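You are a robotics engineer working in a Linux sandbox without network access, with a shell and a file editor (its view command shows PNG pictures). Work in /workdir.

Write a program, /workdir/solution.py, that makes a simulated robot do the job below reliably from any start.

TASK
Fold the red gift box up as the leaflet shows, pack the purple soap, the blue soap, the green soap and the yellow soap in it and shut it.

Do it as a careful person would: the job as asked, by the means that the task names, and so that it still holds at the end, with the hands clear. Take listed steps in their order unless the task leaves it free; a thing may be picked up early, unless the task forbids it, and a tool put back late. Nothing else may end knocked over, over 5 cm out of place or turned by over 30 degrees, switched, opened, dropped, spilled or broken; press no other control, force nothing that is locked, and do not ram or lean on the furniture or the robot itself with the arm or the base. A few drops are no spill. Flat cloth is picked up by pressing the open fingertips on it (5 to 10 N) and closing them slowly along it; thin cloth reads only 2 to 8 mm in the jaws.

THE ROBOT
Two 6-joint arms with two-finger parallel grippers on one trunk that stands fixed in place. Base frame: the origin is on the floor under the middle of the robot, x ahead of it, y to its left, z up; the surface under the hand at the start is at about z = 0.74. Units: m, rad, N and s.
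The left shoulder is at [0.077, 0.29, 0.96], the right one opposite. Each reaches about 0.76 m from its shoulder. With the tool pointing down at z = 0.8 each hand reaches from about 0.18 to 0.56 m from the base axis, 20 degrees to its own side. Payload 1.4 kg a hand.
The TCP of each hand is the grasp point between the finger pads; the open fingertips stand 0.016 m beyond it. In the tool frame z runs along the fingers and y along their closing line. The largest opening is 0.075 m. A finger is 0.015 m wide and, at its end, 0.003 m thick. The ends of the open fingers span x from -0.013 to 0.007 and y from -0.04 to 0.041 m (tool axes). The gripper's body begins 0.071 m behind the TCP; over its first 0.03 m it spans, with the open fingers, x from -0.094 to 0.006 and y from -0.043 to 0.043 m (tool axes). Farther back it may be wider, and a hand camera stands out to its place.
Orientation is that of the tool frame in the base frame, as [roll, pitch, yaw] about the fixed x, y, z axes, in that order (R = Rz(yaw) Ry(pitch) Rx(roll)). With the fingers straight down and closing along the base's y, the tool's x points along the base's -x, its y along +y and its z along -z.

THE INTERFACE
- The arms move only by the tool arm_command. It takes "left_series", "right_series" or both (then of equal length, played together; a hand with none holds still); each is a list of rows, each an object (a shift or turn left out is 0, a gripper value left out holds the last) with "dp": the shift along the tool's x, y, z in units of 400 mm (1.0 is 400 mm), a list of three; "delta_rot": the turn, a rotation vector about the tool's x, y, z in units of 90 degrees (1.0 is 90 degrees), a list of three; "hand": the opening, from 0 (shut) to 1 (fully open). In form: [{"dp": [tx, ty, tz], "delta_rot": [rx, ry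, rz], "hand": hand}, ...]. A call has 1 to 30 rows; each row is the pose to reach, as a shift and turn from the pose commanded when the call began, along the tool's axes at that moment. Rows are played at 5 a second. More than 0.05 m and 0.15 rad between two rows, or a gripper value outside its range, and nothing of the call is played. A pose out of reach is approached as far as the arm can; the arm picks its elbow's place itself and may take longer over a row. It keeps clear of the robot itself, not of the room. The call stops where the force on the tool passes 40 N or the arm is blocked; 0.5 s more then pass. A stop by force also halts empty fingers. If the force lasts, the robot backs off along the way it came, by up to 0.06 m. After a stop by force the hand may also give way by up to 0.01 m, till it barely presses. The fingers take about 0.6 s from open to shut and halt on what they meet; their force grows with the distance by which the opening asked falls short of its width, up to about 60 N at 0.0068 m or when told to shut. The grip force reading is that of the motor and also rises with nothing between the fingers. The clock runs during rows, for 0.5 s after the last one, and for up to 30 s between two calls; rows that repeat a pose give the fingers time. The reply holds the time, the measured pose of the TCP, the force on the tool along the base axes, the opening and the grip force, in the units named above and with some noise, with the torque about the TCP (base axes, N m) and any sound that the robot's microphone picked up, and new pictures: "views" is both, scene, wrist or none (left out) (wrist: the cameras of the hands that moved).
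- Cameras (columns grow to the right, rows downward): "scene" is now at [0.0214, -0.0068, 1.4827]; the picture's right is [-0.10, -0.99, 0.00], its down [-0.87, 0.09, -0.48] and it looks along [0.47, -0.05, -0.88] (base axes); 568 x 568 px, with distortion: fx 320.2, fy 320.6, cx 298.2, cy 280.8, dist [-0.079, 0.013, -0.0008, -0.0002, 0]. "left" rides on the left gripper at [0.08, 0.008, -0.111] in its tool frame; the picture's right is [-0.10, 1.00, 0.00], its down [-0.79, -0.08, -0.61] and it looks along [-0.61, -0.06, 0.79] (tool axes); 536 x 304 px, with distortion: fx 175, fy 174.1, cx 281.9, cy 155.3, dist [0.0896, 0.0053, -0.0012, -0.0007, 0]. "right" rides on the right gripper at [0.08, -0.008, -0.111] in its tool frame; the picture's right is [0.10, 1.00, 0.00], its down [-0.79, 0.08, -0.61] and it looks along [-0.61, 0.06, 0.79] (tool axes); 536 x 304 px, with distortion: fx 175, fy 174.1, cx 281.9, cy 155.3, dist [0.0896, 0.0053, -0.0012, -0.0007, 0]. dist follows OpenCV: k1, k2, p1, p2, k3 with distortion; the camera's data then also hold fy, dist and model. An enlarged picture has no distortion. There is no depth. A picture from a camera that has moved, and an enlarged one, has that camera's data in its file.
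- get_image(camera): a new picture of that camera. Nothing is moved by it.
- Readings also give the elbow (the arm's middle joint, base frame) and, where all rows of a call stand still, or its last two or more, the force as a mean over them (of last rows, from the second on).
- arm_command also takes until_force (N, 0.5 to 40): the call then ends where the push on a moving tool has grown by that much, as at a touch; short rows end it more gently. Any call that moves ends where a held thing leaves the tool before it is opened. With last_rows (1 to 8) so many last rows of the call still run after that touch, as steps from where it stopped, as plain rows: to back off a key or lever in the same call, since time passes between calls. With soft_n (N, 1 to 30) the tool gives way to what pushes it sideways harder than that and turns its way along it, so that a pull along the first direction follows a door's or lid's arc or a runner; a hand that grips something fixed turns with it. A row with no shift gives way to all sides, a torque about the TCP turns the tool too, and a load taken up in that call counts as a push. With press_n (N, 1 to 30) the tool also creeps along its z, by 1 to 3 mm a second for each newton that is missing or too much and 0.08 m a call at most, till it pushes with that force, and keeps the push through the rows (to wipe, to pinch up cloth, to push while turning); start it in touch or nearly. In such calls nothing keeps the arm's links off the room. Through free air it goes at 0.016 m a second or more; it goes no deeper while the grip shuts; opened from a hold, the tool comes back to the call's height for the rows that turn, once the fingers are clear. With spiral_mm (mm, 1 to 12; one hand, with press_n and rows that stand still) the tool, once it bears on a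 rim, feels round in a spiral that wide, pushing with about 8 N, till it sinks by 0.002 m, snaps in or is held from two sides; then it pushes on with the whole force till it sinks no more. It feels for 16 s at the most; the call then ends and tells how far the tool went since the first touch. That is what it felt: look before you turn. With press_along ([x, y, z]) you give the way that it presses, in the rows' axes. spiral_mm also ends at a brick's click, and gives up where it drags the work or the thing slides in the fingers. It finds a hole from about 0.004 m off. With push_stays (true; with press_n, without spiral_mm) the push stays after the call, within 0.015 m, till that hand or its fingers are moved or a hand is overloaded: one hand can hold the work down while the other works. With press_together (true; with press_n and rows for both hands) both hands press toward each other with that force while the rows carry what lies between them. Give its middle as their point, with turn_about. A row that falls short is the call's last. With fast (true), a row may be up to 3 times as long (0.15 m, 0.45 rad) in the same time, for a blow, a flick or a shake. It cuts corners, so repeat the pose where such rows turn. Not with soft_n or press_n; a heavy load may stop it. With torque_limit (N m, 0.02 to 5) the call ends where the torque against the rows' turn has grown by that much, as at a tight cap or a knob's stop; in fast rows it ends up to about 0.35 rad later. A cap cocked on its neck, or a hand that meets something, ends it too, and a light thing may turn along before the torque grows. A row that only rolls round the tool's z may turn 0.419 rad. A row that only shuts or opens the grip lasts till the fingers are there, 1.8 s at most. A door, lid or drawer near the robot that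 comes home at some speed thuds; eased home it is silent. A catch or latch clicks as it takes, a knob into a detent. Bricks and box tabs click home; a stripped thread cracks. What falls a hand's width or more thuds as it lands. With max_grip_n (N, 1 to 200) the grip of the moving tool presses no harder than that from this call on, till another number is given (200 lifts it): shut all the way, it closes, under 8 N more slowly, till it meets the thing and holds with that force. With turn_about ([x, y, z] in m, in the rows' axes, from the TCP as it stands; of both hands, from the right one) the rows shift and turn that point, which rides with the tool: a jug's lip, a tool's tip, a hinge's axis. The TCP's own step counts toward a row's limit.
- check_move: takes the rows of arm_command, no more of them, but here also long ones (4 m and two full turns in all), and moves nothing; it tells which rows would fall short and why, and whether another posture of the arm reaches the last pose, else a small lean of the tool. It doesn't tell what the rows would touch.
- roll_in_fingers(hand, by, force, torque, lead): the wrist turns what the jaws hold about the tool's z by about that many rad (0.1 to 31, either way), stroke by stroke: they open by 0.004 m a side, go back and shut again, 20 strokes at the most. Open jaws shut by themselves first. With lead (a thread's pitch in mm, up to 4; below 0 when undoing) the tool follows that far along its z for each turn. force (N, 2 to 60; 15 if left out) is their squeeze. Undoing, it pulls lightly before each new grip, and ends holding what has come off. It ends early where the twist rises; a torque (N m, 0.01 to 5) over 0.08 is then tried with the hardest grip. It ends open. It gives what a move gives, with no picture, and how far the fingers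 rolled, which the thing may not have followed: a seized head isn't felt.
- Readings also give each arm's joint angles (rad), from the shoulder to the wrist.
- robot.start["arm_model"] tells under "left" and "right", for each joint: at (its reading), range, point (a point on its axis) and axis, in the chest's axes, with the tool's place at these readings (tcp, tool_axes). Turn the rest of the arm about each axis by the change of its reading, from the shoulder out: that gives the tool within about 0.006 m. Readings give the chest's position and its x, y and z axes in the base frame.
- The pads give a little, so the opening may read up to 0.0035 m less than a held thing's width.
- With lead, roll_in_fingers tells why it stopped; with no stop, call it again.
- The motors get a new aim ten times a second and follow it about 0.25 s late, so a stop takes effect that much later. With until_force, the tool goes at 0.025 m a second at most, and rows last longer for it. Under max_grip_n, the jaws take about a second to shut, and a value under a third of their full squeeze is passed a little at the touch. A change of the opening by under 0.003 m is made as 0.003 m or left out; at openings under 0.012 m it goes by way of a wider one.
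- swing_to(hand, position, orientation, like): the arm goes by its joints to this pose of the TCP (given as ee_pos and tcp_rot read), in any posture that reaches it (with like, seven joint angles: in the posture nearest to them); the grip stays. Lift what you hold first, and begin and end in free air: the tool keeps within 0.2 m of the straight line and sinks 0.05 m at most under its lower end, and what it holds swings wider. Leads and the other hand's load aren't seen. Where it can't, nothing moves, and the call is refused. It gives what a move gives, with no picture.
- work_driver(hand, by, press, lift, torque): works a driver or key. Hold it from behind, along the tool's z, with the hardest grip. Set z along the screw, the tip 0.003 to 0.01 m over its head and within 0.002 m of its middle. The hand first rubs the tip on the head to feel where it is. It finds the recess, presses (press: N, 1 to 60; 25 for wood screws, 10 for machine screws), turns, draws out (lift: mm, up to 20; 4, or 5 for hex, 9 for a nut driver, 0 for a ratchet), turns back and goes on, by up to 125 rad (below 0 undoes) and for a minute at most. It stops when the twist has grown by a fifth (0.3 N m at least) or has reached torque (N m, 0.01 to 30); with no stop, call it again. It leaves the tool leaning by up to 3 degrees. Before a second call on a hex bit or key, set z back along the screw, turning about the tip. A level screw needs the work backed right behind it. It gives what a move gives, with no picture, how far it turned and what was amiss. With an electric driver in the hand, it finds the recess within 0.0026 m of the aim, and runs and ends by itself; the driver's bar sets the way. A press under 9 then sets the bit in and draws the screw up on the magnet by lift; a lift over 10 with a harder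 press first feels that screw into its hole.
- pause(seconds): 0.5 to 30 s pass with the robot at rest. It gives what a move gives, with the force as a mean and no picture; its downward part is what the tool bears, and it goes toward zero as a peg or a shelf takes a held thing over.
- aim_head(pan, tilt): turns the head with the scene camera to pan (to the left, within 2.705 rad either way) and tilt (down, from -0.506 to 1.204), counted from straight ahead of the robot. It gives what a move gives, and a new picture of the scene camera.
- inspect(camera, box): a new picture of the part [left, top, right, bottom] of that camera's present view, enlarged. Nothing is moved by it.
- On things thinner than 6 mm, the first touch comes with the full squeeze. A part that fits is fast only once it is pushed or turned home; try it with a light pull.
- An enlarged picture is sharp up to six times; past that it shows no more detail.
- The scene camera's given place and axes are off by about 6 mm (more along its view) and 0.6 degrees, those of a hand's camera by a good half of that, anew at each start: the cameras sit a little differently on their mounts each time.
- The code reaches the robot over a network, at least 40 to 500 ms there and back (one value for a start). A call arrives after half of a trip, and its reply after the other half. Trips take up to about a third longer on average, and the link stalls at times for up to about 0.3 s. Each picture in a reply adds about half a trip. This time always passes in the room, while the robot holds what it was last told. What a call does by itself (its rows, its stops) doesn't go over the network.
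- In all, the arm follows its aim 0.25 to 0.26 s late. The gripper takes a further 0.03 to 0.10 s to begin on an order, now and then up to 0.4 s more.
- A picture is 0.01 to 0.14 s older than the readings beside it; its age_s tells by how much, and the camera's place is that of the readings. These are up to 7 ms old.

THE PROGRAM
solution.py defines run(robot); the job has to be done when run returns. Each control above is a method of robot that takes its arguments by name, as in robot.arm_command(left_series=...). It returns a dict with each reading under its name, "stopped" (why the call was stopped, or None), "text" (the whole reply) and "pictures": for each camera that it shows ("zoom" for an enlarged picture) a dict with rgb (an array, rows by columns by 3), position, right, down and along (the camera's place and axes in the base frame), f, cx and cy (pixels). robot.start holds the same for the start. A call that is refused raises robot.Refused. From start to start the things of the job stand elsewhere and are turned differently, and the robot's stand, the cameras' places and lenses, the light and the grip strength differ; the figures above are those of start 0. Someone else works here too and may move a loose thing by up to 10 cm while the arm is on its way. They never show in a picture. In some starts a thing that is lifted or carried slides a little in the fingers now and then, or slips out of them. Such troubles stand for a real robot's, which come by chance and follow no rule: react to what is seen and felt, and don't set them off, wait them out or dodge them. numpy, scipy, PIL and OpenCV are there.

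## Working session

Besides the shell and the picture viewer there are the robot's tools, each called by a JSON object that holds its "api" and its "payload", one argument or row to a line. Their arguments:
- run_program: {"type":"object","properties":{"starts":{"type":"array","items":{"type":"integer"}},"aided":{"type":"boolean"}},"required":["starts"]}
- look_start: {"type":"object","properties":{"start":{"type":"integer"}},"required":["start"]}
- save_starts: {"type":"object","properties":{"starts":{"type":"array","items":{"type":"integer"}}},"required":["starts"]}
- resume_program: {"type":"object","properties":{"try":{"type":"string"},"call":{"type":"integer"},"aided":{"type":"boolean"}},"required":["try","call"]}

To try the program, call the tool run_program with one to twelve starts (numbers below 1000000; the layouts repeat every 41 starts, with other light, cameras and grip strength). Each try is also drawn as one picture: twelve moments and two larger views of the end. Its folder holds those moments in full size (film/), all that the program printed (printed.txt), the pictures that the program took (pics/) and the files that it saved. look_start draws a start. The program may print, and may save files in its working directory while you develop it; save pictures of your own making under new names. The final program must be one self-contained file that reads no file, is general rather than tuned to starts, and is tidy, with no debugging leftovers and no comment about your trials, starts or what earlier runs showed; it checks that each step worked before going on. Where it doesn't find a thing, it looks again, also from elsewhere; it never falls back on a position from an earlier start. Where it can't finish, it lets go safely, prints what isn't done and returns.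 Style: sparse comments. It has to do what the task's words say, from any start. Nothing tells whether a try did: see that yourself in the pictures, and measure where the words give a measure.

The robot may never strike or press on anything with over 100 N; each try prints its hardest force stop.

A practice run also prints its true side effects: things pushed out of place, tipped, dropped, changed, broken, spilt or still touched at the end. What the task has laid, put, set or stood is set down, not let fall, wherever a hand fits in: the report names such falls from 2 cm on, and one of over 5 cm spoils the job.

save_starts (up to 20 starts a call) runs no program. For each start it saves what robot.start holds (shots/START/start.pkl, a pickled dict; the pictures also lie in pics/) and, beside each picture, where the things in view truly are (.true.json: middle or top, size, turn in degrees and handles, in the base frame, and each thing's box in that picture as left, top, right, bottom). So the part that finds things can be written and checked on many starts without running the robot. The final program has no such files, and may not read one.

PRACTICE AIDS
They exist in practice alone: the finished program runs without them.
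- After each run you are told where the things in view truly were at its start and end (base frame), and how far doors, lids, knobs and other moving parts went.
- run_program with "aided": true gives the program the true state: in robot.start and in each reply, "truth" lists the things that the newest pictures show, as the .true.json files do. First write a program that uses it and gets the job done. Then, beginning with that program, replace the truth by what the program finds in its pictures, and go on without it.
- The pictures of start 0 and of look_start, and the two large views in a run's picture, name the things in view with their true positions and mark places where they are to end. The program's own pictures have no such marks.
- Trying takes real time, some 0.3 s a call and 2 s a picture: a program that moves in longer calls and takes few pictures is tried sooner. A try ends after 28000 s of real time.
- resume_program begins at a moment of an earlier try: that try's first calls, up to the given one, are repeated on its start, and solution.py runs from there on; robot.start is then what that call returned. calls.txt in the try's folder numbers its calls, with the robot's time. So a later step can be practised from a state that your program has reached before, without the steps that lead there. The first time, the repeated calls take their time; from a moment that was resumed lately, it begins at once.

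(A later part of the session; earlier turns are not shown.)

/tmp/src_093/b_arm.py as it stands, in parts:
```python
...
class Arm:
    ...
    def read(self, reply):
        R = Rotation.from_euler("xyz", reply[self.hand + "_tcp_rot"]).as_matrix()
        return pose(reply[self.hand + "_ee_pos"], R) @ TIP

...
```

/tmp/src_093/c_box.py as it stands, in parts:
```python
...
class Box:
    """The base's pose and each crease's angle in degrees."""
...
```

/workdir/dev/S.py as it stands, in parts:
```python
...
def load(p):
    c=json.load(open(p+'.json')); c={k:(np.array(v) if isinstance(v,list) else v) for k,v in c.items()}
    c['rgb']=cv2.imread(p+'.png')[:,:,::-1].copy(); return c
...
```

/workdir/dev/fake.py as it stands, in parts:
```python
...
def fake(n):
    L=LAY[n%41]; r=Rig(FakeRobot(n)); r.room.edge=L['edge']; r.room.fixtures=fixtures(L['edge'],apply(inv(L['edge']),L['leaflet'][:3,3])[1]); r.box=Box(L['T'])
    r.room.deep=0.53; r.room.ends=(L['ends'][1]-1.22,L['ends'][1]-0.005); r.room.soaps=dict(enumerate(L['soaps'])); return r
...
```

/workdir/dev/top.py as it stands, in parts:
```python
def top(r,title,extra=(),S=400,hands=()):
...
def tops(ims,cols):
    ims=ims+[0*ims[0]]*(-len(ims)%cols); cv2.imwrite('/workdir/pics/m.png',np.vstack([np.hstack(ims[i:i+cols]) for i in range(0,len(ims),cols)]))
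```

```bash
cd /workdir && cat src/f_see.py; cat /tmp/dryA.txt /tmp/dryB.txt
```

```text
def rim_pieces(step=0.012):
    """Short pieces of the panels' outlines: the panel, both ends in its axes, and whether the card is cut there."""
    pieces = []
    for i, name in enumerate(PANELS):
        creases = [JOINT[other] for other in CREASES if PANELS[other][0] == name] + [np.eye(4)] * (name != "base")
        for a, b in zip(OUTLINE[name], np.roll(OUTLINE[name], -1, 0)):
            cut = all(np.abs(apply(inv(J), [a, b])[:, 0]).max() > 1e-4 for J in creases)
            P = np.linspace(a, b, int(np.linalg.norm(b - a) / step) + 2)
            pieces += [(i, ends, cut) for ends in zip(P, P[1:])]
    return (np.array(v) for v in zip(*pieces))


RIM_PANEL, RIM_ENDS, RIM_CUT = rim_pieces()
RIM_FACES = RIM_ENDS[:, [0, 1, 1, 0]] + HALF_CARD * np.outer([1, 1, -1, -1], UP)
RIM_OUT = np.cross(unit(RIM_ENDS[:, 1] - RIM_ENDS[:, 0]), UP)
SLOTS = MM * np.array([[(s * x, y, 1.5) for x, y in ((32, -81.5), (68, -81.5), (68, -77.5), (32, -77.5))] for s in (1, -1)])
MIDDLES, HALVES = (np.array(v) for v in zip(*[(T[:3, 3], half) for T, half in EXTENT.values()]))


def rim_faces(F):
    return RIM_FACES @ np.swapaxes(F[RIM_PANEL, :3, :3], 1, 2) + F[RIM_PANEL, None, :3, 3]


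def rim_of(box):
    return rim_faces(np.array(list(box.frames.values()))).mean(1)


def drawn(view, box, T=None):
    """Where a camera should see red: on the card's faces, but not on its cut edges."""
    T = view.T if T is None else T
    F, eye = np.array(list(box.frames.values())), T[:3, 3]
    faces = np.r_[rim_faces(F), apply(box.T, SLOTS)]
    pixels, canvas = view.project(faces, T), view.canvas()
    eyes = ((eye - F[:, :3, 3])[:, None] @ F[:, :3, :3])[:, 0]
    facing = dot(eyes[RIM_PANEL] - RIM_ENDS[:, 0], RIM_OUT) > 0
    for i, above in enumerate(eyes[:, 2] > 0):
        fill(canvas, pixels[None, :-2][:, RIM_PANEL == i, 0 if above else 3], 255)
    fill(canvas, pixels[:-2][facing & ~RIM_CUT], 255)
    bare = np.r_[facing & RIM_CUT, True, True]
    spots = (faces[bare].mean(1) - F[:, None, :3, 3]) @ F[:, :3, :3]
    rays = eyes[:, None] - spots
    share = -spots[..., 2:] / (rays[..., 2:] + 1e-9)
    covers = (share[..., 0] > 1e-4) & (np.abs(spots + share * rays - MIDDLES[:, None]) < HALVES[:, None]).all(-1)
    fill(canvas, pixels[bare][~covers.any(0)], 70)
    return canvas


def coarse(image, scale):
    small = cv2.resize(image, None, fx=1 / scale, fy=1 / scale, interpolation=cv2.INTER_AREA)
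    return cv2.GaussianBlur(np.float32(small), (5, 5), 0.8).ravel()


class Match:
    """Compares drawings with what some views show."""

    def __init__(self, views, shown):
        self.views = views
        self.shown = [np.uint8(255 * image * view.free) for view, image in zip(views, shown)]

    def look(self, drawings, scale):
        return np.concatenate([coarse(image * view.free, scale) for view, image in zip(self.views, drawings)]) / 255

    def costs(self, candidates, scale):
        shown = self.look(self.shown, scale)
        return np.array([((self.look(drawings, scale) - shown) ** 2).sum() * scale ** 2 for drawings in candidates])

    def drawings(self, box):
        return [drawn(view, box) for view in self.views]

    def best(self, boxes):
        return boxes[np.argmin(self.costs(map(self.drawings, boxes), 4))]

    def fit(self, draw, spread, step, scales, x=None):
        """The numbers for which the drawings match best. A step is what moves them by about a pixel."""
        x = np.zeros(len(spread)) if x is None else x
        for scale in scales:
            shown, drawings = self.look(self.shown, scale), draw(x)
            J = [self.look(draw(x + d), scale) - self.look(draw(x - d), scale) for d in np.diag(step) * scale / 2]
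            fatter = self.look([cv2.morphologyEx(d, cv2.MORPH_GRADIENT, np.ones((3, 3))) for d in drawings], scale)
            J = np.r_[J * (spread / step / scale)[:, None], fatter[None] / 3]
            solve = np.linalg.solve(J @ J.T + np.eye(len(J)) / scale, np.c_[J, np.eye(len(J)) / scale])
            for _ in range(2):
                x = x - (solve @ np.r_[self.look(drawings, scale) - shown, x / spread, 0])[:-1] * spread
                drawings = draw(x)
        return x

    def misfit(self, drawings):
        """The share of the drawings' outlines along which the views show something else."""
        wrong = length = 0
        for view, shown, image in zip(self.views, self.shown, drawings):
            inside = np.uint8(image > 127)
            line = cv2.morphologyEx(inside, cv2.MORPH_GRADIENT, np.ones((2, 2))) * cv2.erode(view.free, np.ones((7, 7))) > 0
            unlike = cv2.morphologyEx(inside ^ np.uint8(shown > 127), cv2.MORPH_OPEN, np.ones((3, 3)))
            wrong, length = wrong + cv2.dilate(unlike, np.ones((5, 5)))[line].sum(), length + line.sum()
        return (wrong + 30) / (length + 30)


def red_in(*views):
    return Match(views, [view.red for view in views])


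def slid(T, x):
    return nudged(T, np.r_[x[:2], 0, 0, 0, x[2]])


def fit_box(match, box, loose, scales):
    """Refines the base's pose and the angles, each as freely as loose says."""
    def changed(x):
        angles = {name: max(box.angles[name] + turn, -60 * ("ear" in name)) for name, turn in zip(loose, x[3:])}
        return box.but(angles, slid(box.T, x))

    spread = np.r_[0.03, 0.03, 0.2, list(loose.values())]
    step = np.r_[MM, MM, 0.005, [{"back": 0.4, "lid": 0.5, "front": 0.8}.get(name, 1.5) for name in loose]]
    return changed(match.fit(lambda x: match.drawings(changed(x)), spread, step, scales))


def edges_seen(view, box, T):
    """Points on the flat blank's outline, the way across it in the picture, and where the red ends along that."""
    faces = rim_faces(np.array(list(box.frames.values())))[RIM_CUT]
    P = np.concatenate([faces[:, 0] + share * (faces[:, 1] - faces[:, 0]) for share in (0.25, 0.5, 0.75)])
    pixels = view.project(P, T)
    along = unit(view.project(P + 0.05 * np.tile(faces[:, 1] - faces[:, 0], (3, 1)), T) - pixels + 1e-9)
    across = along[:, ::-1] * [-1, 1]
    lines = np.float32(pixels[:, None] + across[:, None] * np.arange(-4.5, 4.6, 0.5)[:, None])
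    red, free = (cv2.remap(np.float32(image), lines, None, cv2.INTER_LINEAR) for image in (view.red, view.free))
    good = (free.min(1) > 0.9) & (red[:, :3].min(1) > 0.7) & (red[:, -3:].max(1) < 0.3)
    return P[good], across[good], (dot(pixels, across) + (red > 0.5).sum(1) / 4 + red.sum(1) / 4 - 4.75)[good]


def fit_camera(view, box, shift, swing, scales):
    """The camera's true pose, found from the flat blank in its picture, and how uncertain its place is."""
    middle = view.T[:3, 3] + 0.8 * (view.T[2, 3] - TABLE) * view.T[:3, 2]
    spread = np.repeat([shift, swing], 3)

    def moved(x):
        return shifted(nudged(view.T, x), (turn(x[3:]) - np.eye(3)) @ (view.T[:3, 3] - middle))

    def misfit(x):
        return np.r_[(dot(view.project(P, moved(x)), across) - ends) / 0.3, x / spread]

    x = red_in(view).fit(lambda x: [drawn(view, box, moved(x))], spread, np.repeat([MM, 0.008], 3), scales)
    for _ in range(4):
        P, across, ends = edges_seen(view, box, moved(x))
        fit = least_squares(misfit, x, loss="cauchy", x_scale=spread)
        x = fit.x
    inliers = np.abs(fit.fun) < 2
    J = approx_fprime(x, misfit, 1e-6)[inliers | (np.arange(len(inliers)) >= len(P))]
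    return moved(x), np.sqrt(np.trace(np.linalg.inv(J.T @ J)[:3, :3])) / inliers.mean() ** 4


GRID = 0.005
PLAN = np.stack(np.meshgrid(np.arange(-0.3, 1.1, GRID), np.arange(-1, 1, GRID), [TABLE], indexing="ij"), -1)[:, :, 0]


def search_box(view, box, turns):
    """Where on the table the box, turned by one of these angles, covers most red."""
    shown, best = view.at(2 * view.red - 1, PLAN), (-np.inf, None)
    patch = np.stack(np.meshgrid(*[np.arange(-72, 73) * GRID] * 2, [-HALF_CARD], indexing="ij"), -1)[:, :, 0] + box.T[:3, 3]
    for angle in turns:
        turned = box.but(T=slid(box.T, [0, 0, angle]))
        shadow = np.zeros(patch.shape[:2], np.uint8)
        for block in turned.blocks():
            fill_hull(shadow, (view.on_plane(view.project(block_points(*block)), TABLE) - patch[0, 0])[:, 1::-1] / GRID, 1)
        score = cv2.filter2D(shown, -1, np.float32(shadow), borderType=cv2.BORDER_CONSTANT)
        if score.max() > best[0]:
            best = (score.max(), pose(PLAN.reshape(-1, 3)[np.argmax(score)] + HALF_CARD * UP, turned.T[:3, :3]))
    return box.but(T=best[1])


def search_angles(match, box, names):
    """The few likeliest sets of angles for these panels."""
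    step = (3, 6, 11)[len(names) - 1]
    grid = every(*[np.arange(-51 * ("ear" in name), 120 if len(names) == 1 else 100, step) for name in names]).T
    if "rim" in names:
        # Unless it is latched, the rolled wall springs well back.
        grid = grid[(grid[:, 0] > 70) | ((grid[:, 1] < 60) & (grid[:, 2] < 80))]
    boxes = [box] + [box.but(zip(names, angles)) for angles in grid]
    costs = match.costs(map(match.drawings, boxes), 4)
    costs[1:] += 0.3 * np.abs(grid - [box.angles[name] for name in names]).sum(1)
    return [boxes[k] for k in np.argsort(costs)[:len(names)]]


CHAINS = ("front", "rim", "inner"), ("back", "lid")


def fit_angles(match, box, earlier):
    groups = [next((chain for chain in CHAINS if name in chain), (name,)) for name in earlier]
    groups = sorted(set(groups), key=groups.index)
    for group in groups * min(len(groups), 2):
        box = match.best([fit_box(match, X, dict.fromkeys(group, 8), (8, 4)) for X in search_angles(match, box, group)])
    loose = {name: 5 if name in earlier else 2 for name in CREASES if name in earlier or box.angles[name]}
    return fit_box(match, box, loose, (4, 2, 2))


def find_box(view, box, earlier):
    """The box as the view shows it, and how badly that fits. Some panels may still stand as they did earlier."""
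    match = red_in(view)
    box = match.best([box.but(earlier), box])
    moved = match.best([fit_box(match, X, {}, (16, 8, 4)) for X in (box, search_box(view, box, np.arange(-4, 5) * 0.1))])
    unsure = earlier and np.abs(gap(box.T, moved.T) * [1, 1, 0, 0, 0, 0.2]).max() > 0.004
    box = match.best([fit_angles(match, X, earlier) for X in ([moved, box] if unsure else [moved])])
    # The rim is too narrow for its own angle to show.
    both = box.angles["rim"] + box.angles["inner"]
    rim = np.interp(both, [0, 30, 70, 115, 180], [0, 9, 24, 50, 86])
    return box.but({"rim": rim, "inner": both - rim}), match.misfit(match.drawings(box))


def wood_in(view, box):
    """Where the view shows the table's top, which has the colour that is seen around the blank."""
    blank = cv2.dilate(drawn(view, box), np.ones((5, 5))) > 0
    around = (cv2.dilate(np.uint8(blank), np.ones((41, 41))) > 0) & ~blank & (view.free > 0) & (view.tints[..., 1] > 0.08)
    tint, light = np.median(view.tints[around], 0), view.rgb[..., 0] / np.median(view.rgb[around, 0])
    share = view.tints @ tint / (tint @ tint)
    like = (np.abs(share - 1.3) < 0.75) & (np.linalg.norm(view.tints - share[..., None] * tint, axis=-1) < 0.1) & (light > 0.4)
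    like = cv2.morphologyEx(np.uint8(like & ~blank) * view.free, cv2.MORPH_OPEN, np.ones((3, 3)))
    count, parts = cv2.connectedComponents(like)
    near = [k for k in range(1, count) if (around & (parts == k)).sum() > 30]
    far = [k for k in range(1, count) if (parts == k).sum() > 300 and np.median(light[parts == k]) > 0.8]
    rim = (cv2.erode(like, np.ones((3, 3))) < like) & (cv2.erode(view.free * ~blank, np.ones((5, 5))) > 0)
    return np.isin(parts, near), np.isin(parts, near + far), rim


def find_table(view, box, room):
    """Notes the table's front edge and its size. Returns where the view shows its top."""
    near, wood, rim = wood_in(view, box)
    P, everywhere, rim = (view.on_plane(np.argwhere(mask)[:, ::-1], TABLE) for mask in (near, wood, rim & wood))

    def straightness(R):
        return sum((np.unique(np.floor(rim @ way / 0.005 + phase), return_counts=True)[1] ** 2).sum()
                   for way in R.T[:2] for phase in (0, 0.5))

    R = max(turn(np.arange(0, 90, 0.25)[:, None] * DEG * UP), key=straightness)
    R = min((R @ turn(k * np.pi / 2 * UP) for k in range(4)), key=lambda R: np.ptp(everywhere @ R[:, 0]) - 0.01 * (box.T[:3, 3] @ R[:, 0]))
    front, back = np.percentile(P @ R[:, 0], [0.05, 99.95])
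    along = (everywhere @ R)[np.abs(everywhere @ R[:, 0] - (front + back) / 2) < (back - front) / 2, 1]
    room.edge, room.deep, room.ends = pose(R[:, 0] * (front + 0.003) + TABLE * UP, R), back - front, (along.min(), along.max())
    return wood


def leaflet_block(foot, thickness):
    return foot @ pose(R=turn(34 * DEG * EY)) @ pose([thickness / 2, 0, 0.165]), np.array([thickness / 2, 0.21, 0.165])


def find_leaflet(view, box, room, wood):
    """The middle of the leaflet's foot, from the gap that it leaves in the table's top."""
    view.free *= (view.shape(apply(room.edge, every((0.1, room.deep - 0.01), room.ends, (0,)).T)) > 0) & (drawn(view, box) == 0)
    match = Match([view], [~wood])

    def draw(foot):
        return [view.shape(block_points(*leaflet_block(foot, 0.004)))]

    feet = room.edge @ pose(every(np.arange(0.2, room.deep - 0.08, 0.02), np.arange(*room.ends, 0.03), (0,)).T)
    foot = feet[np.argmin(match.costs(map(draw, feet), 4))]
    return slid(foot, match.fit(lambda x: draw(slid(foot, x)), np.array([0.03, 0.03, 0.03]), np.array([0.003, 0.003, 0.01]), (4, 2, 1)))


def level(T, height):
    return pose(np.r_[T[:2, 3], height + SOAP[2] / 2], frame(UP, T[:3, 0]))


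def in_tray(box, T):
    return np.abs(apply(inv(box.T), T[:3, 3])[:2]).max() < 0.085


def find_soap(view, name, box, room, about=None):
    """Where the view shows this soap lying flat, and how badly that fits."""
    shown = cv2.morphologyEx(np.uint8(view.coloured(name)) * view.free, cv2.MORPH_OPEN, np.ones((2, 2)))
    pixels = np.argwhere(shown)[:, ::-1]
    P = view.on_plane(pixels, TABLE + 0.8 * SOAP[2]) if len(pixels) else np.zeros((0, 3))
    likely = room.depth(P) > 0.012 if about is None else np.linalg.norm(P - about, axis=1) < 0.06
    area = likely * (np.linalg.norm(P - view.T[:3, 3], axis=1) / view.f[0]) ** 2
    if area.sum() < 0.15 * SOAP[0] * SOAP[1]:
        return None, np.inf
    middle = max(P[likely][spaced(likely.sum(), 40)], key=lambda p: area[np.linalg.norm(P - p, axis=1) < 0.04].sum())
    # Specks on the card's cut edges may look yellow.
    part = cv2.connectedComponents(shown)[1][shown > 0]
    near = (np.linalg.norm(P - middle, axis=1) < 0.075) & (np.bincount(part, area)[part] > 40 * MM ** 2)
    if not near.any():
        return None, np.inf
    shown[:] = 0
    fill_hull(shown, pixels[near], 1)
    middle = pose((P[near].min(0) + P[near].max(0)) / 2)
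    match = Match([view.toward(middle[:3, 3], box)], [shown])

    def draw(T):
        return [view.shape(block_points(T, SOAP / 2 - 0.7 * MM))]

    options = [slid(level(middle, TABLE + 2 * HALF_CARD * in_tray(box, middle)), [0, 0, k * np.pi / 12]) for k in range(12)]
    size = np.sqrt(shown.sum() / 250)
    scales = [2 ** max(0, round(np.log2(size * k))) for k in (1.5, 0.75, 0.4)]
    fits = [slid(T, match.fit(lambda x: draw(slid(T, x)), np.array([0.03, 0.03, 0.5]), np.array([0.003, 0.003, 0.1]) / size, scales))
            for T in np.array(options)[np.argsort(match.costs(map(draw, options), scales[0]))[:3]]]
    costs = match.costs(map(draw, fits), scales[-1])
    return fits[np.argmin(costs)], costs.min() / shown.sum()
```

```bash
cd /workdir && sed -n '/CK 601/,$p' runs/093_start107/log.txt | grep -v "^     *[0-9]* [0-9]* *[0-9,]* *w" | cut -c1-230 | head -50
```

```text
CK 601 tow_box t=1810 clock=1226
   tow_box 117,511,13 -> 120,488,11
  box 606 120,492,12 moved [-1. -4.] 1.1 err [-0. -1.] 0.0 [0.02]  front 91/89 rim 85/84 inner 93/95 back 20 lid 44/40 flap 70/67 side+ 89/89 fe+ 88/90 be+ 90/92 wing+ 92/93 side- 90 fe- 90/90 be- 100 wing- 93
CK 606 before back t=1825 clock=1245
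  job back right z [ 0.   -0.74 -0.67] x [-1.  0.  0.] p [ 0. 40.] | pin [  0. -95.] [-0.65  0.51 -0.57] from 20,44,70
  box 617 129,501,16 moved [-10.  -6.] 3.9 err [-0. -1.] -1.1 [0.23]  front 92 rim 85 inner 93 back 44 lid 56 flap 31 side+ 89 fe+ 88 be+ 89 wing+ 92 side- 91 fe- 90 be- 100 wing- 93
CK 617 tow_box t=1859 clock=1280
   tow_box 129,501,16 -> 120,488,11
  box 622 120,492,13 moved [-1. -4.] 1.6 err [1. 1.] -0.5 [0.13]  front 94/90 rim 85/81 inner 93/98 back 41 lid 55/48 flap 48/67 side+ 89/89 fe+ 89/90 be+ 89/92 wing+ 92/93 side- 90 fe- 90 be- 100 wing- 93
## VIS[flap48/67]
CK 622 before back t=1873 clock=1295
  job back right z [-0.34 -0.7  -0.63] x [ 0.9 -0.3 -0.2] p [ 0. 40.] | pin [  0. -95.] [-0.55  0.4  -0.73] from 41,55,48
  box 632 123,502,12 moved [-5. -9.] -0.9 err [2. 0.] -0.3 [0.06]  front 94 rim 85 inner 93 back 46 lid 56 flap 65 side+ 89/89 fe+ 90 be+ 89 wing+ 92/93 side- 91 fe- 90 be- 100 wing- 93
CK 632 tow_box t=1904 clock=1322
   tow_box 123,502,12 -> 120,488,11
  box 637 118,486,12 moved [2. 2.] 0.6 err [1. 1.] -0.4 [0.05]  front 94/90 rim 85/78 inner 93/101 back 46 lid 54/49 flap 65/67 side+ 89/89 fe+ 89/90 be+ 89/92 wing+ 92/93 side- 90 fe- 90 be- 100 wing- 93
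CK 637 before back t=1915 clock=1336
  job back right z [ 0.   -0.74 -0.67] x [-1.  0.  0.] p [20. 40.] | pin [  0. -95.] [-0.64  0.48 -0.6 ] from 46,54,65
  box 647 119,494,11 moved [-2. -8.] -0.8 err [1. 0.] -0.2 [0.05]  front 93 rim 85 inner 93 back 49 lid 54 flap 67 side+ 89 fe+ 88 be+ 88 wing+ 92 side- 90 fe- 90 be- 100 wing- 92
CK 647 before back t=1946 clock=1367
  job back right z [-0.34 -0.7  -0.63] x [ 0.9 -0.3 -0.2] p [ 0. 40.] | pin [  0. -95.] [-0.67  0.46 -0.58] from 49,54,67
  box 658 118,503,10 moved [-1. -9.] -1.4 err [ 1. -0.] 0.4 [0.06]  front 93/90 rim 85/78 inner 93/101 back 48 lid 55/50 flap 66/67 side+ 89/89 fe+ 90/90 be+ 87/92 wing+ 93/93 side- 90 fe- 90 be- 100 wing- 93
CK 658 tow_box t=1982 clock=1396
   tow_box 118,503,10 -> 120,458,11
  box 663 117,459,11 moved [ 2. -2.] -0.3 err [1. 0.] -0.3 [0.07]  front 93/90 rim 85/75 inner 93/104 back 48 lid 54/49 flap 67/67 side+ 89/89 fe+ 89/90 be+ 85/92 wing+ 93/93 side- 90 fe- 90 be- 100 wing- 93
## VIS[inner93/104 rim85/75]
CK 663 before back t=1996 clock=1410
  job back right z [ 0.   -0.74 -0.67] x [1. 0. 0.] p [-20.  40.] | pin [  0. -95.] [-0.56  0.44 -0.7 ] from 48,54,67
     670 18 deepest 90,69,67 true 90,69,67,90,93,94,92,101 d [10. -6.] w0 g38 e[-2 -1 0] L[0 -1 -1] x[0 0 0] F[1 4 1] t-1 | e[0 -5 -3] F[-1 -4 -1] t-4
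  box 674 104,470,15 moved [ 11. -14.] 4.3 err [ 0. -1.] 0.0 [0.08]  front 91/90 rim 85/74 inner 93/104 back 88/89 lid 104/93 flap 86/87 side+ 90/90 fe+ 89 be+ 85/91 wing+ 93/93 side- 91/90 fe- 90 be- 100/91 wing- 93/94
## VIS[inner93/104 lid104/93 rim85/74]
## DONE
CK 674 end t=2030 clock=1438
```

```bash
cd /workdir && cat src/c_box.py src/d_room.py | head -210; sleep 200; cat /tmp/dryA.txt /tmp/dryB.txt
```

```text
# The blank in mm: x to its right side, y to the lid. Each panel has a parent, the middle of its crease,
# the way from there to its free edge, and an outline.
def mirrored(half):
    return half + [(-x, y) for x, y in half[::-1]]


PANELS = {
    "base": (None, (0, 0), (1, 0), mirrored([(91.5, -86.5), (91.5, 86.5)])),
    "front": ("base", (0, -86.5), (0, -1), mirrored([(91.5, -86.5), (91.5, -134.6)])),
    "rim": ("front", (0, -134.6), (0, -1), mirrored([(88.5, -134.6), (88.5, -141.4)])),
    "inner": ("rim", (0, -141.4), (0, -1),
              mirrored([(88.5, -141.4), (85.5, -186), (68, -186), (66, -189), (34, -189), (32, -186)])),
    "back": ("base", (0, 86.5), (0, 1), mirrored([(91.5, 86.5), (91.5, 134.5)])),
    "lid": ("back", (0, 134.5), (0, 1), mirrored([(87, 134.5), (87, 297.7)])),
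    "flap": ("lid", (0, 297.7), (0, 1), mirrored([(82, 297.7), (71, 336.5)]))}
for _mark, _s in (("+", 1), ("-", -1)):
    for _name, _parent, _crease, _way, _outline in (
            ("side", "base", (91.5, 0), (1, 0), [(91.5, -83.2), (139.7, -83.2), (139.7, 83.2), (91.5, 83.2)]),
            ("front ear", "side" + _mark, (116, -83.2), (0, -1),
             [(94.5, -83.2), (94.5, -141.7), (128, -141.7), (138, -121.5), (138, -83.2)]),
            ("back ear", "side" + _mark, (116, 83.2), (0, 1),
             [(94.5, 83.2), (94.5, 139.7), (128, 139.7), (138, 119.5), (138, 83.2)]),
            ("wing", "lid", (87, 216), (1, 0),
             [(87, 143), (96, 145.5), (106, 152), (116, 165), (127, 184), (127, 276), (87, 290)])):
        PANELS[_name + _mark] = (_parent, (_s * _crease[0], _crease[1]), (_s * _way[0], _way[1]),
                                 [(_s * x, y) for x, y in _outline])
HALF_CARD = 1.5 * MM
FLAT, OUTLINE, EXTENT = {}, {}, {}
for _name, (_parent, _crease, _way, _outline) in PANELS.items():
    FLAT[_name] = pose(MM * np.r_[_crease, 0], frame(UP, np.r_[_way, 0.0]))
    _P = apply(inv(FLAT[_name]), MM * np.c_[_outline, np.zeros(len(_outline))])
    OUTLINE[_name] = _P if np.cross(_P, np.roll(_P, -1, 0))[:, 2].sum() > 0 else _P[::-1]
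    EXTENT[_name] = pose((_P.max(0) + _P.min(0)) / 2), (_P.max(0) - _P.min(0)) / 2 + HALF_CARD * UP
CREASES = [name for name in PANELS if name != "base"]
JOINT = {name: inv(FLAT[PANELS[name][0]]) @ FLAT[name] for name in CREASES}


def hinge(degrees):
    c, s = np.cos(degrees * DEG), np.sin(degrees * DEG)
    return np.array([[c, 0, -s, 0], [0, 1, 0, 0], [s, 0, c, 0], [0, 0, 0, 1]])


def lying(x, y, yaw):
    return pose([x, y, TABLE + HALF_CARD], turn([0, 0, yaw]))


HOME = lying(0, 0, 0)


class Box:
    """The base's pose and each crease's angle in degrees."""

    def __init__(self, T, angles=None):
        self.T = T
        self.angles = dict(angles or dict.fromkeys(CREASES, 0.0))

    def but(self, angles=(), T=None):
        return Box(self.T if T is None else T, {**self.angles, **dict(angles)})

    @cached_property
    def frames(self):
        F = {"base": self.T}
        for name in CREASES:
            F[name] = F[PANELS[name][0]] @ JOINT[name] @ hinge(self.angles[name])
        return F

    def point(self, x, y, z):
        return apply(self.T, MM * np.array([x, y, z - 1.5]))

    def blocks(self, without=()):
        return [(F @ EXTENT[name][0], EXTENT[name][1]) for name, F in self.frames.items() if name not in without]

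    def corners(self):
        return np.concatenate([apply(F, OUTLINE[name]) for name, F in self.frames.items()])

    def footprint(self):
        """Points all over the card, where it is near the table."""
        P = np.concatenate([apply(T, every(*(np.linspace(-h, h, int(h / 0.008) + 2) for h in half[:2]), (0,)).T)
                            for T, half in self.blocks()])
        return P[P[:, 2] < TABLE + 0.06]

    @property
    def place(self):
        """The move along the table that takes a box from HOME to here."""
        return self.T @ inv(HOME)

    @property
    def yaw(self):
        return np.arctan2(self.T[1, 0], self.T[0, 0])


SOAP = MM * np.array([68, 44, 21])
TOP = pose([0, 0, TABLE - 0.1]), np.array([2, 2, 0.1])
PLATE = pose([0.054, 0, 0.815]), np.array([0.114, 0.41, 0.042])
MOUNTS = [(pose([0.06, y, 0.9]), np.array([0.05, 0.05, 0.06])) for y in (-0.3, 0.3)]
ROBOT_BLOCKS = [PLATE, (pose([0, 0, 0.8]), np.array([0.045, 0.045, 0.75]))] + MOUNTS


def distances(P, blocks):
    """Signed distance of each point to the nearest block."""
    points = P.reshape(-1, 3).T
    near = np.ones(points.shape[1])
    for T, half in blocks:
        x, y, z = np.abs(T[:3, :3].T @ points - (T[:3, 3] @ T[:3, :3])[:, None]) - half[:, None]
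        outside = np.sqrt(np.maximum(x, 0) ** 2 + np.maximum(y, 0) ** 2 + np.maximum(z, 0) ** 2)
        near = np.minimum(near, outside + np.minimum(np.maximum(np.maximum(x, y), z), 0))
    return near.reshape(P.shape[:-1])


def apart(P, radii, Q, others):
    d = dot(P, P)[..., None] + dot(Q, Q)[..., None, :] - 2 * P @ np.swapaxes(Q, -1, -2)
    return (np.sqrt(np.maximum(d, 0)) - radii[:, None] - others).min((-1, -2))


def off_things(P, blocks, touching):
    """Room between a hand or arm and these blocks. With touching, the fingertips may meet them."""
    spare = distances(P, blocks) - RADII[:P.shape[-2]]
    spare[..., N_FINGERS:] -= 0.006
    if touching:
        spare[..., ENDS] = 1
    return spare.min(-1)


def off_itself(P):
    body = (distances(P[..., :-4, :], ROBOT_BLOCKS) - RADII[:-4] - 0.006).min(-1)
    return np.minimum(body, apart(P[..., :N_HAND, :], RADII[:N_HAND], P[..., -7:, :], RADII[-7:]) - 0.005)


def off_arm(P, other):
    return apart(P, RADII, other, RADII) - 0.008


class Room:
    """What the arms have to keep clear of. The edge's x axis points onto the table."""

    def __init__(self):
        self.edge, self.deep, self.ends = None, None, None
        self.fixtures, self.leaflet = [], []
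        self.soaps = {}

    def depth(self, P):
        """How far these points are from falling off the table."""
        x, y, _ = np.moveaxis(apply(inv(self.edge), P), -1, 0)
        return np.minimum.reduce([x, self.deep - x, y - self.ends[0], self.ends[1] - y])

    def soap_blocks(self, without=()):
        return [(T, SOAP / 2) for name, T in self.soaps.items() if name not in without]

    def off_fixtures(self, P):
        return (distances(P, self.fixtures) - RADII - 0.015).min(-1)

    def clearance(self, P, box=None, others=(), without=(), touching=False):
        things = [TOP] + (box.blocks(without) if box else []) + self.soap_blocks(without)
        return np.minimum.reduce([off_things(P, things, touching), self.off_fixtures(P), off_itself(P)]
                                 + [off_arm(P, other) for other in others])


def find_way(start, goal, spare, margin, rng):
    """A list of postures from start to goal between which nothing is in the way, or None."""
    margin = min(margin, spare(np.array([start, goal])).min() - 0.001)

    def free(a, b):
        steps = int(np.abs((b - a) * [1, 1, 0.7, 0.6, 0.5, 0.3]).max() / 0.02) + 2
        return (spare(np.linspace(a, b, steps)) > margin).all()

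    low = np.maximum(np.minimum(start, goal) - 0.7, LOW + 0.1)
    high = np.minimum(np.maximum(start, goal) + 0.7, HIGH - 0.1)
    low[2], low[4], high[4] = max(low[2], 0.6), max(low[4], 0.35), min(high[4], 2.8)
    if free(start, goal):
        return [start, goal]
    trees = [[[start]], [[goal]]]
    for attempt in range(500):
        mine, theirs = trees[attempt % 2], trees[1 - attempt % 2]
        aim = rng.uniform(low, high)
        way = min(mine, key=lambda w: np.linalg.norm(w[-1] - aim))
        aim = way[-1] + (aim - way[-1]) * min(1, rng.uniform(0.2, 0.8) / np.linalg.norm(aim - way[-1]))
        if not free(way[-1], aim):
            continue
        mine.append(way + [aim])
        back = min(theirs, key=lambda w: np.linalg.norm(w[-1] - aim))
        if free(aim, back[-1]):
            way = (way + [aim] + back[::-1])[::-1 if attempt % 2 else 1]
            short = way[:1]
            while len(way) > 1:
                way = way[next(i for i in range(len(way) - 1, 0, -1) if i == 1 or free(way[0], way[i])):]
                short.append(way[0])
            return short
    return None


def poses_along(arm, way, step):
    path = []
    for a, b in zip(way, way[1:]):
        poses = arm.at(np.linspace(a, b, 80))
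        last = poses[0]
        for this, following in zip(poses, poses[1:]):
            d = gap(last, following)
            if np.linalg.norm(d[:3]) > step or np.linalg.norm(d[3:]) > 0.14:
                path.append(this)
                last = this
        path.append(poses[-1])
    return path
20 p1L p2L p3R p0R p0L s s f T f f f b T b w w f l b PK1L PK3L PK0L PK2L shut OK | 300 53s
21 p3L p0L p2L drag[145,90] s s f T f T f T f b b T w w f l b PK0L PK1L PK3L PK2L shut OK | 304 84s
```

```bash
cd /workdir && for d in runs/093_* ; do echo "$d: $(tail -n 3 $d/printed.txt | head -c 900)"; done; cat /tmp/dryA.txt /tmp/dryB.txt; top -bn1 | head -12
```

```text
runs/093_start107: cal7 cal10 pkL(3) pkL(6) pkL(3) pkL(2) dra side+L !136:stop=83 side-R=90 fe+L=73 tow tow fe-R=79 tow frontL !242:slip !243:stop=1,8,1 frontL=43,14,2 rollL !281:slip prs prs prs prs prs=50,50,64 rollL !342:slip prs !350:click, click=92,80,89 be-R=100 tow be+R=91 wing+L=93 wing-R=95 flapR=67 lidR=32,2 backR=19,45 PKL(8) PKL(5) PKL(5) PKL(181) PKL(1) tow shutR=44,56,31 tow VIS[flap48/67] shutR=46,56,65 tow shutR=49,54,67 shutR=48,55,66 tow VIS[inner93/104 rim85/75] shutR=88,104,86 VIS[inner93/104 lid104/93 rim85/74] DONE | n=674 clock=1438 t=2036
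runs/093_start111: cal10 cal10 pkL(6) pkL(8) dra dra dra side+L=87 tow side-R=85 pkL(4) !199:slip pkL(192) pkL(7) fe+L boxmoved=-39 pkL(2) fe+L boxmoved=-39 fe+L=75 FAILED there is no way to fold the front ear- | n=250 clock=532 t=1060
runs/093_start116: cal10 cal9 !63:slip pkL(190) pkL(9) pkL(13) pkL(7) draw(49) draw(48) draw(81) pkR(14) side-R=85 tow side+L=87 pkL(7) fe+L=76 tow fe-R=85 frontL=42,15,2 rollL !288:slip prs !297:click, click=90,80,89 VIS[rim80/92] be-R=90 VIS[rim80/92] tow be+L=91 pkL(2) wing+L=1 pkL(4) tow wing+L=1 pkR(4) wing+L boxmoved=2 wing+L=92 wing-R=92 flapL=59 tow tow lidR=7,16 FAILED there is no way to fold the back | n=543 clock=1119 t=1659
runs/093_start83: cal9 cal7 pkL(7) pkL(9) pkL(4) side+L=87 tow side-R=86 fe+L=75 tow fe-R=82 tow frontL=38,15,2 rollL !255:slip prs !263:click, click=91,53,67 rollR prs prs prs prs prs=92,55,69 rollL prs prs prs prs prs=92,57,70 rollL prs prs prs prs prs=91,56,69 VIS[fe-80/90 rim56/90] rollR prs prs prs prs prs=90,55,69 rollL prs prs prs prs prs=92,54,67 VIS[fe-81/90] tow VIS[fe+80/90] tow VIS[fe+79/90] tow VIS[fe+80/90] tow VIS[fe+79/90] rollL prs prs prs prs prs=90,62,74 VIS[fe+79/90] tow !654:slip VIS[fe-80/90] tow tow rollL prs prs prs prs prs=90,59,72 VIS[fe-80/90] tow tow tow VIS[rim59/92] tow VIS[rim59/92] tow tow tow VIS[rim60/92] tow rollR prs prs prs prs prs=91,60,72 VIS[rim60/93] FAILED the inner does not stay folded | n=830 clock=1458 t=2180
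runs/093_start84: cal10 cal10 !62:slip pkL(308) pkL(13) pkL(7) side-R=85 tow side+L=85 fe+L=77 tow fe-R=80 tow frontL=38,15,2 VIS[inner2/18 rim15/1] tow VIS[inner2/18] rollL !244:slip !245:slip !246:slip prs !254:click, click=88,85,93 be-R=100 tow be+R=90 wing+L=60 wing+L=92 wing-R=90 flapR=65 lidR=34,0 backR=23,42 PKL(1) PKL(2) PKL(4) soapgone PKL(279) PKL(1) shutR=87,103,86 DONE | n=504 clock=935 t=1491
runs/093_start87: cal10 cal10 pkR(1) side-R=86 pkL(5) tow side+L=93 fe+L=76 fe-R=73 tow frontL=40,18,3 rollL !227:slip prs prs prs !250:click, click=90,84,92 pkR(2) be-R=92 tow pkR(4) be+L=100 pkR(3) pkR(3) wing+L=16 wing+L=94 wing-R=92 pkR(3) flapL=62 pkR(7) lidL boxmoved=0,1 lidL=30,2 pkR(3) FAILED there is no way to fold the back | n=522 clock=1078 t=1734
runs/093_start89: cal7 cal9 pkL(4) pkL(3) draw(79) pkL(4) pkL(2) dra dra side+L=88 side-R=85 fe+L=77 tow fe-R=83 tow frontL=43,11,2 VIS[rim11/1 inner2/18] tow VIS[rim11/1 inner2/18] rollL !295:stop=33,84,92 VIS[front33/50 rim84/8 inner92/59] rollL !318:stop=43,76,86 rollL !334:stop=43,76,86 VIS[rim76/8 inner86/61] rollL !349:stop=44,73,83 tow tow tow tow rollL prs !394:slip prs prs prs prs=53,50,64 tow tow tow tow rollL=55,47,61 tow tow tow tow rollR=57,48,63 tow tow tow tow rollR=52,50,64 tow VIS[inner64/74] tow VIS[inner64/74] tow VIS[inner63/74] tow VIS[inner64/74] rollL=53,47,62 FAILED the inner does not stay folded | n=630 clock=1267 t=1967
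runs/093_start90: cal8 cal10 pkL(2) pkR(3) draw(29) pkL(1) pkL(2) !108:slip pkL(44) pkL(4) dra side+L=25 side+L=88 side-R=83 fe+L=77 tow fe-R=81 tow frontL=39,16,2 VIS[inner2/15] rollL !303:stop=47,36,34 rollL !318:slip prs !324:click, click=89,80,89 be-R=99 tow be+R=90 wing+L=56 wing+L=101 tow wing-R=89 flapR=59 lidR=33,0 backR=19,44 PKL(3) PKL(1) PKR(2) PKL(3) shutR=87,99,86 DONE | n=598 clock=1065 t=1471
runs/093_start91: cal10 cal10 pkL(4) pkR(3) pkL(3) side+L=86 VIS[be+-31/-14] pkL(3) side-R=86 VIS[be+-31/-14] fe+L=78 VIS[be+-31/-14] tow VIS[be+-31/-14] fe-R=84 VIS[be+-31/-14] pkL(5) tow VIS[be+-32/-14] frontL=40,18,3 VIS[be+-30/-14] rollL !260:slip prs !267:slip !270:click, click=90,78,87 be-R=101 pkL(5) tow be+L=98 pkL(3) pkL(3) FAILED there is no way to fold the wing+ | n=360 clock=773 t=1281
runs/093_start94: cal10 cal9 pkL(4) side-L=85 tow tow side+L !115:stop=0 side+L=85 VIS[be+-29/-13] fe+L=77 VIS[be+-29/-13] tow VIS[be+-29/-13] fe-R=81 VIS[be+-29/-13] tow frontL=38,18,3 VIS[inner3/15] rollL prs !242:slip prs prs prs prs=52,53,67 tow rollL=53,52,66 rollL=53,51,65 tow rollL=53,51,65 tow VIS[fe+91/82] rollL=54,52,66 tow tow VIS[fe-95/82] tow VIS[fe-95/82] rollL=51,45,60 tow VIS[fe-94/82] rollL=50,48,62 tow !462:stop tow tow rollL=53,50,64 tow rollR prs prs !529:click, click !534:stop !535:the right fore=90,84,92 tow !538:the right fore !540:the right fore !541:the right fore !542:the right fore be+R=97 be-R=92 tow wing+R=93 tow wing-R=92 flapR=66 lidR !694:stop=22,0 backR !707:stop=1,38 backR=12,44 backR=22,45 PKL(1) PKL(7) PKL(10) PKL(10) PKL(1) tow shutR !814:stop FAILED the box is not to be seen as it should stand | n=824 clock=1907 t=2827
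20 p1L p2L p3R p0R p0L s s f T f f f b T b w w f l b PK1L PK3L PK0L PK2L shut OK | 300 53s
21 p3L p0L p2L drag[145,90] s s f T f T f T f b b T w w f l b PK0L PK1L PK3L PK2L shut OK | 304 84s
22 p0L p3R p2L p1L s T s f T f T f f b T b w w f l b PK0L PK3R PK1L PK2L shut OK | 298 77s
top - 21:10:06 up 14:41,  0 users,  load average: 1.96, 1.10, 0.50
Tasks: 82 total, 3 running, 79 sleep, 0 d-sleep, 0 stopped, 0 zombie
%Cpu(s):100.0 us,  0.0 sy,  0.0 ni,  0.0 id,  0.0 wa,  0.0 hi,  0.0 si,  0.0 st 
MiB Mem :   3984.7 total,   3136.6 free,    730.2 used,    368.2 buff/cache     
MiB Swap:      0.0 total,      0.0 free,      0.0 used.   3254.5 avail Mem 

  PID USER      PR  NI    VIRT    RES    SHR S  %CPU  %MEM     TIME+ COMMAND
16603 agent     20   0  552156 239232  54824 R  99.1   5.9   3:46.90 python3.13
16605 agent     20   0  518232 205328  54812 R  99.1   5.0   3:47.78 python3.13
    1 root      10 -10   69052  15868   9996 S   0.0   0.4   2:31.81 process_a+
    2 root      20   0       0      0      0 S   0.0   0.0   0:00.01 kthreadd
    3 root      20   0       0      0      0 S   0.0   0.0   0:00.00 pool_work+
```

```bash
cd /workdir && sleep 420; cat /tmp/dryA.txt /tmp/dryB.txt
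```

```text
32 p0L p1L hookR80/40 REPLAN REPLAN REPLAN REPLAN REPLAN REPLAN FAILED there is no way to fold the side+ | 24 280s
17 p0L p2L p1L drag[120,90] s T s f REPLAN p3L REPLAN REPLAN REPLAN REPLAN REPLAN FAILED there is no way to fold the front ear- | 104 320s
0 p2R p1L p3L p0L drag[120,45] s s f T f T f f b b T w w f l b PK3L PK1L PK2R PK0L shut OK | 304 47s
20 p1L p2L p3R p0R p0L s s f T f f f b T b w w f l b PK1L PK3L PK0L PK2L shut OK | 300 53s
21 p3L p0L p2L drag[145,90] s s f T f T f T f b b T w w f l b PK0L PK1L PK3L PK2L shut OK | 304 84s
22 p0L p3R p2L p1L s T s f T f T f f b T b w w f l b PK0L PK3R PK1L PK2L shut OK | 298 77s
23 p0L p2L drag[170,0] s s f T f T f f b T b w w f l b PK2L PK3L PK1L PK0L T shut OK | 292 64s
24 p3L p0R p0L hookL80/40 p1L p2L drag[120,90] s s f T f T f f b T b w w f l b PK3L PK1L PK0L PK2R shut OK | 320 69s
25 hookL80/41 p2L p0L p1L drag[145,90] s T s f T f T f f b T b w w f l b PK3L PK2L PK1L PK0L T shut OK | 311 84s
26 drag[170,-270] s T s f T f T f f b b T w w f l b PK0L PK1L PK3L PK2L shut OK | 287 85s
27 p0L p1L p3L p2L s T s f T f T f T f b T b w w f l b PK3L PK0L PK2L PK1L T shut OK | 306 102s
28 p2R p3L p0L p1L s s f T f f f b T b w w f l b PK3L PK2L PK1L PK0L shut OK | 292 38s
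```

```bash
cd /workdir && cat dev/top.py; cat dev/fake.py
```

```text
def top(r,title,extra=(),S=400,hands=()):
    im=np.full((int(S*1.15),int(S*0.85),3),255,np.uint8); px=lambda P:np.int32(np.c_[(np.asarray(P)[...,0].ravel()-0.02)*S,(0.62-np.asarray(P)[...,1].ravel())*S])
    R=r.room; cv2.fillPoly(im,[px(apply(R.edge,[[0,R.ends[0],0],[0,R.ends[1],0],[R.deep,R.ends[1],0],[R.deep,R.ends[0],0]]))],(200,225,240))
    def hull(P,c,t=-1): H=cv2.convexHull(px(P)); cv2.fillPoly(im,[H],c) if t<0 else cv2.polylines(im,[H],True,c,t)
    hull(block_points(*R.fixtures[0]),(170,170,170)); hull(block_points(*PLATE),(60,60,60),1)
    for n,F in r.box.frames.items(): hull(apply(F,OUTLINE[n]),(120,120,255)); hull(apply(F,OUTLINE[n]),(0,0,160),1)
    for B in extra:
        for n in('base','lid'): hull(apply(B.frames[n],OUTLINE[n]),(0,120,0),1)
    for k,T in R.soaps.items(): hull(block_points(T,SOAP/2),(255,120,0)); cv2.putText(im,str(k)[0],tuple(px(T[:3,3])[0]+[-4,4]),0,0.35,(255,255,255),1)
    for y in(-0.3,0.3):
        for d in(0.5,0.68,0.75): cv2.circle(im,tuple(px([0.06,y,0])[0]),int(d*S),(150,150,150),1)
    cv2.putText(im,title,(3,14),0,0.5,(0,0,0),1); return im
def tops(ims,cols):
    ims=ims+[0*ims[0]]*(-len(ims)%cols); cv2.imwrite('/workdir/pics/m.png',np.vstack([np.hstack(ims[i:i+cols]) for i in range(0,len(ims),cols)]))
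exec(open('/workdir/dev/lay.py').read().split("if __name__")[0])
class FakeRobot:
    def __init__(s,n): s.start=start(n)
def fixtures(edge,y):
    return [(edge@pose([0.343,y,0],turn([0,34*DEG,0]))@pose([0.1,0,0.165]),np.array([0.1,0.21,0.165])),(edge@pose([0.63,0,0]),np.array([0.1,2,2])),(edge@pose([0,y-0.77,0]),np.array([2,0.1,2]))]
def fake(n):
    L=LAY[n%41]; r=Rig(FakeRobot(n)); r.room.edge=L['edge']; r.room.fixtures=fixtures(L['edge'],apply(inv(L['edge']),L['leaflet'][:3,3])[1]); r.box=Box(L['T'])
    r.room.deep=0.53; r.room.ends=(L['ends'][1]-1.22,L['ends'][1]-0.005); r.room.soaps=dict(enumerate(L['soaps'])); return r
def all_jobs(rng):
    B=Box(HOME); J=[]
    for make,names in STAGES:
        for n in names: j=make(B,n,rng); B=B.but(j.after); J.append((n,j))
    return J
def explain(r,j,place,b):
    sc,h,a,c=b
    if h is None: print('none'); return
    S={}
    for tag,hand,path,w in(('W',h,j.work,a),('H',OTHER[h],j.helper,c)):
        T=place@path.poses[w]; q=r.arm[hand].solve(T); qa=q+give(hand,q,loads_at(place,path.loads[w])); P,Q=spheres(hand,q,path.openings),spheres(hand,qa,path.openings); S[tag]=P,Q
        k=len(T)//3; z=path.poses[w,k,:3,2]
        print('  ',tag,hand[0],'lik %.1f spare %.0f lee %.0f/%.0f fix %.0f self %.0f/%.0f'%(path.liking[w],path.spare[w],leeway(q).min(),leeway(qa).min(),r.room.off_fixtures(P).min()*1e3,off_itself(P).min()*1e3,off_itself(Q).min()*1e3),'z',z.round(2),'x',path.poses[w,k,:3,0].round(1),'p',(path.poses[w,k,:2,3]*1e3).round(),'q',qa[np.argmin(leeway(qa))].round(2))
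    print('   score %.1f fit %.0f arms %.0f/%.0f'%(sc,box_fits(r.room,j.corners,place),*[apart(S['W'][i],RADII,S['H'][i],RADII).min()*1e3-8 for i in(0,1)]))
def at(r,d,al,y):
    E=r.room.edge; c=apply(inv(E),r.box.T[:3,3]); p=apply(E,[d,c[1]+al,0]); return Box(lying(p[0],p[1],np.arctan2(E[1,0],E[0,0])+np.pi+y*DEG)).place
```

```bash
cd /workdir && export OMP_NUM_THREADS=1 OPENBLAS_NUM_THREADS=1 && cat > dev/t66.py <<'EOF'
import sys; A=sys.argv[1:]; sys.argv=sys.argv[:1]
src=open('/workdir/dev/fake.py').read(); exec(src); exec(open('/workdir/dev/top.py').read())
import __main__
ims=[]
for n in map(int,A):
    r=fake(n); ims.append(top(r,'%d start'%n,S=500)); r.room,T,a=pickle.load(open(f'/tmp/dry{n}.pkl','rb')); r.box=Box(T,a); ims.append(top(r,'%d end'%n,S=500))
tops(ims,4)
EOF
python dev/t66.py 32 17
```

```text
(no output)
```

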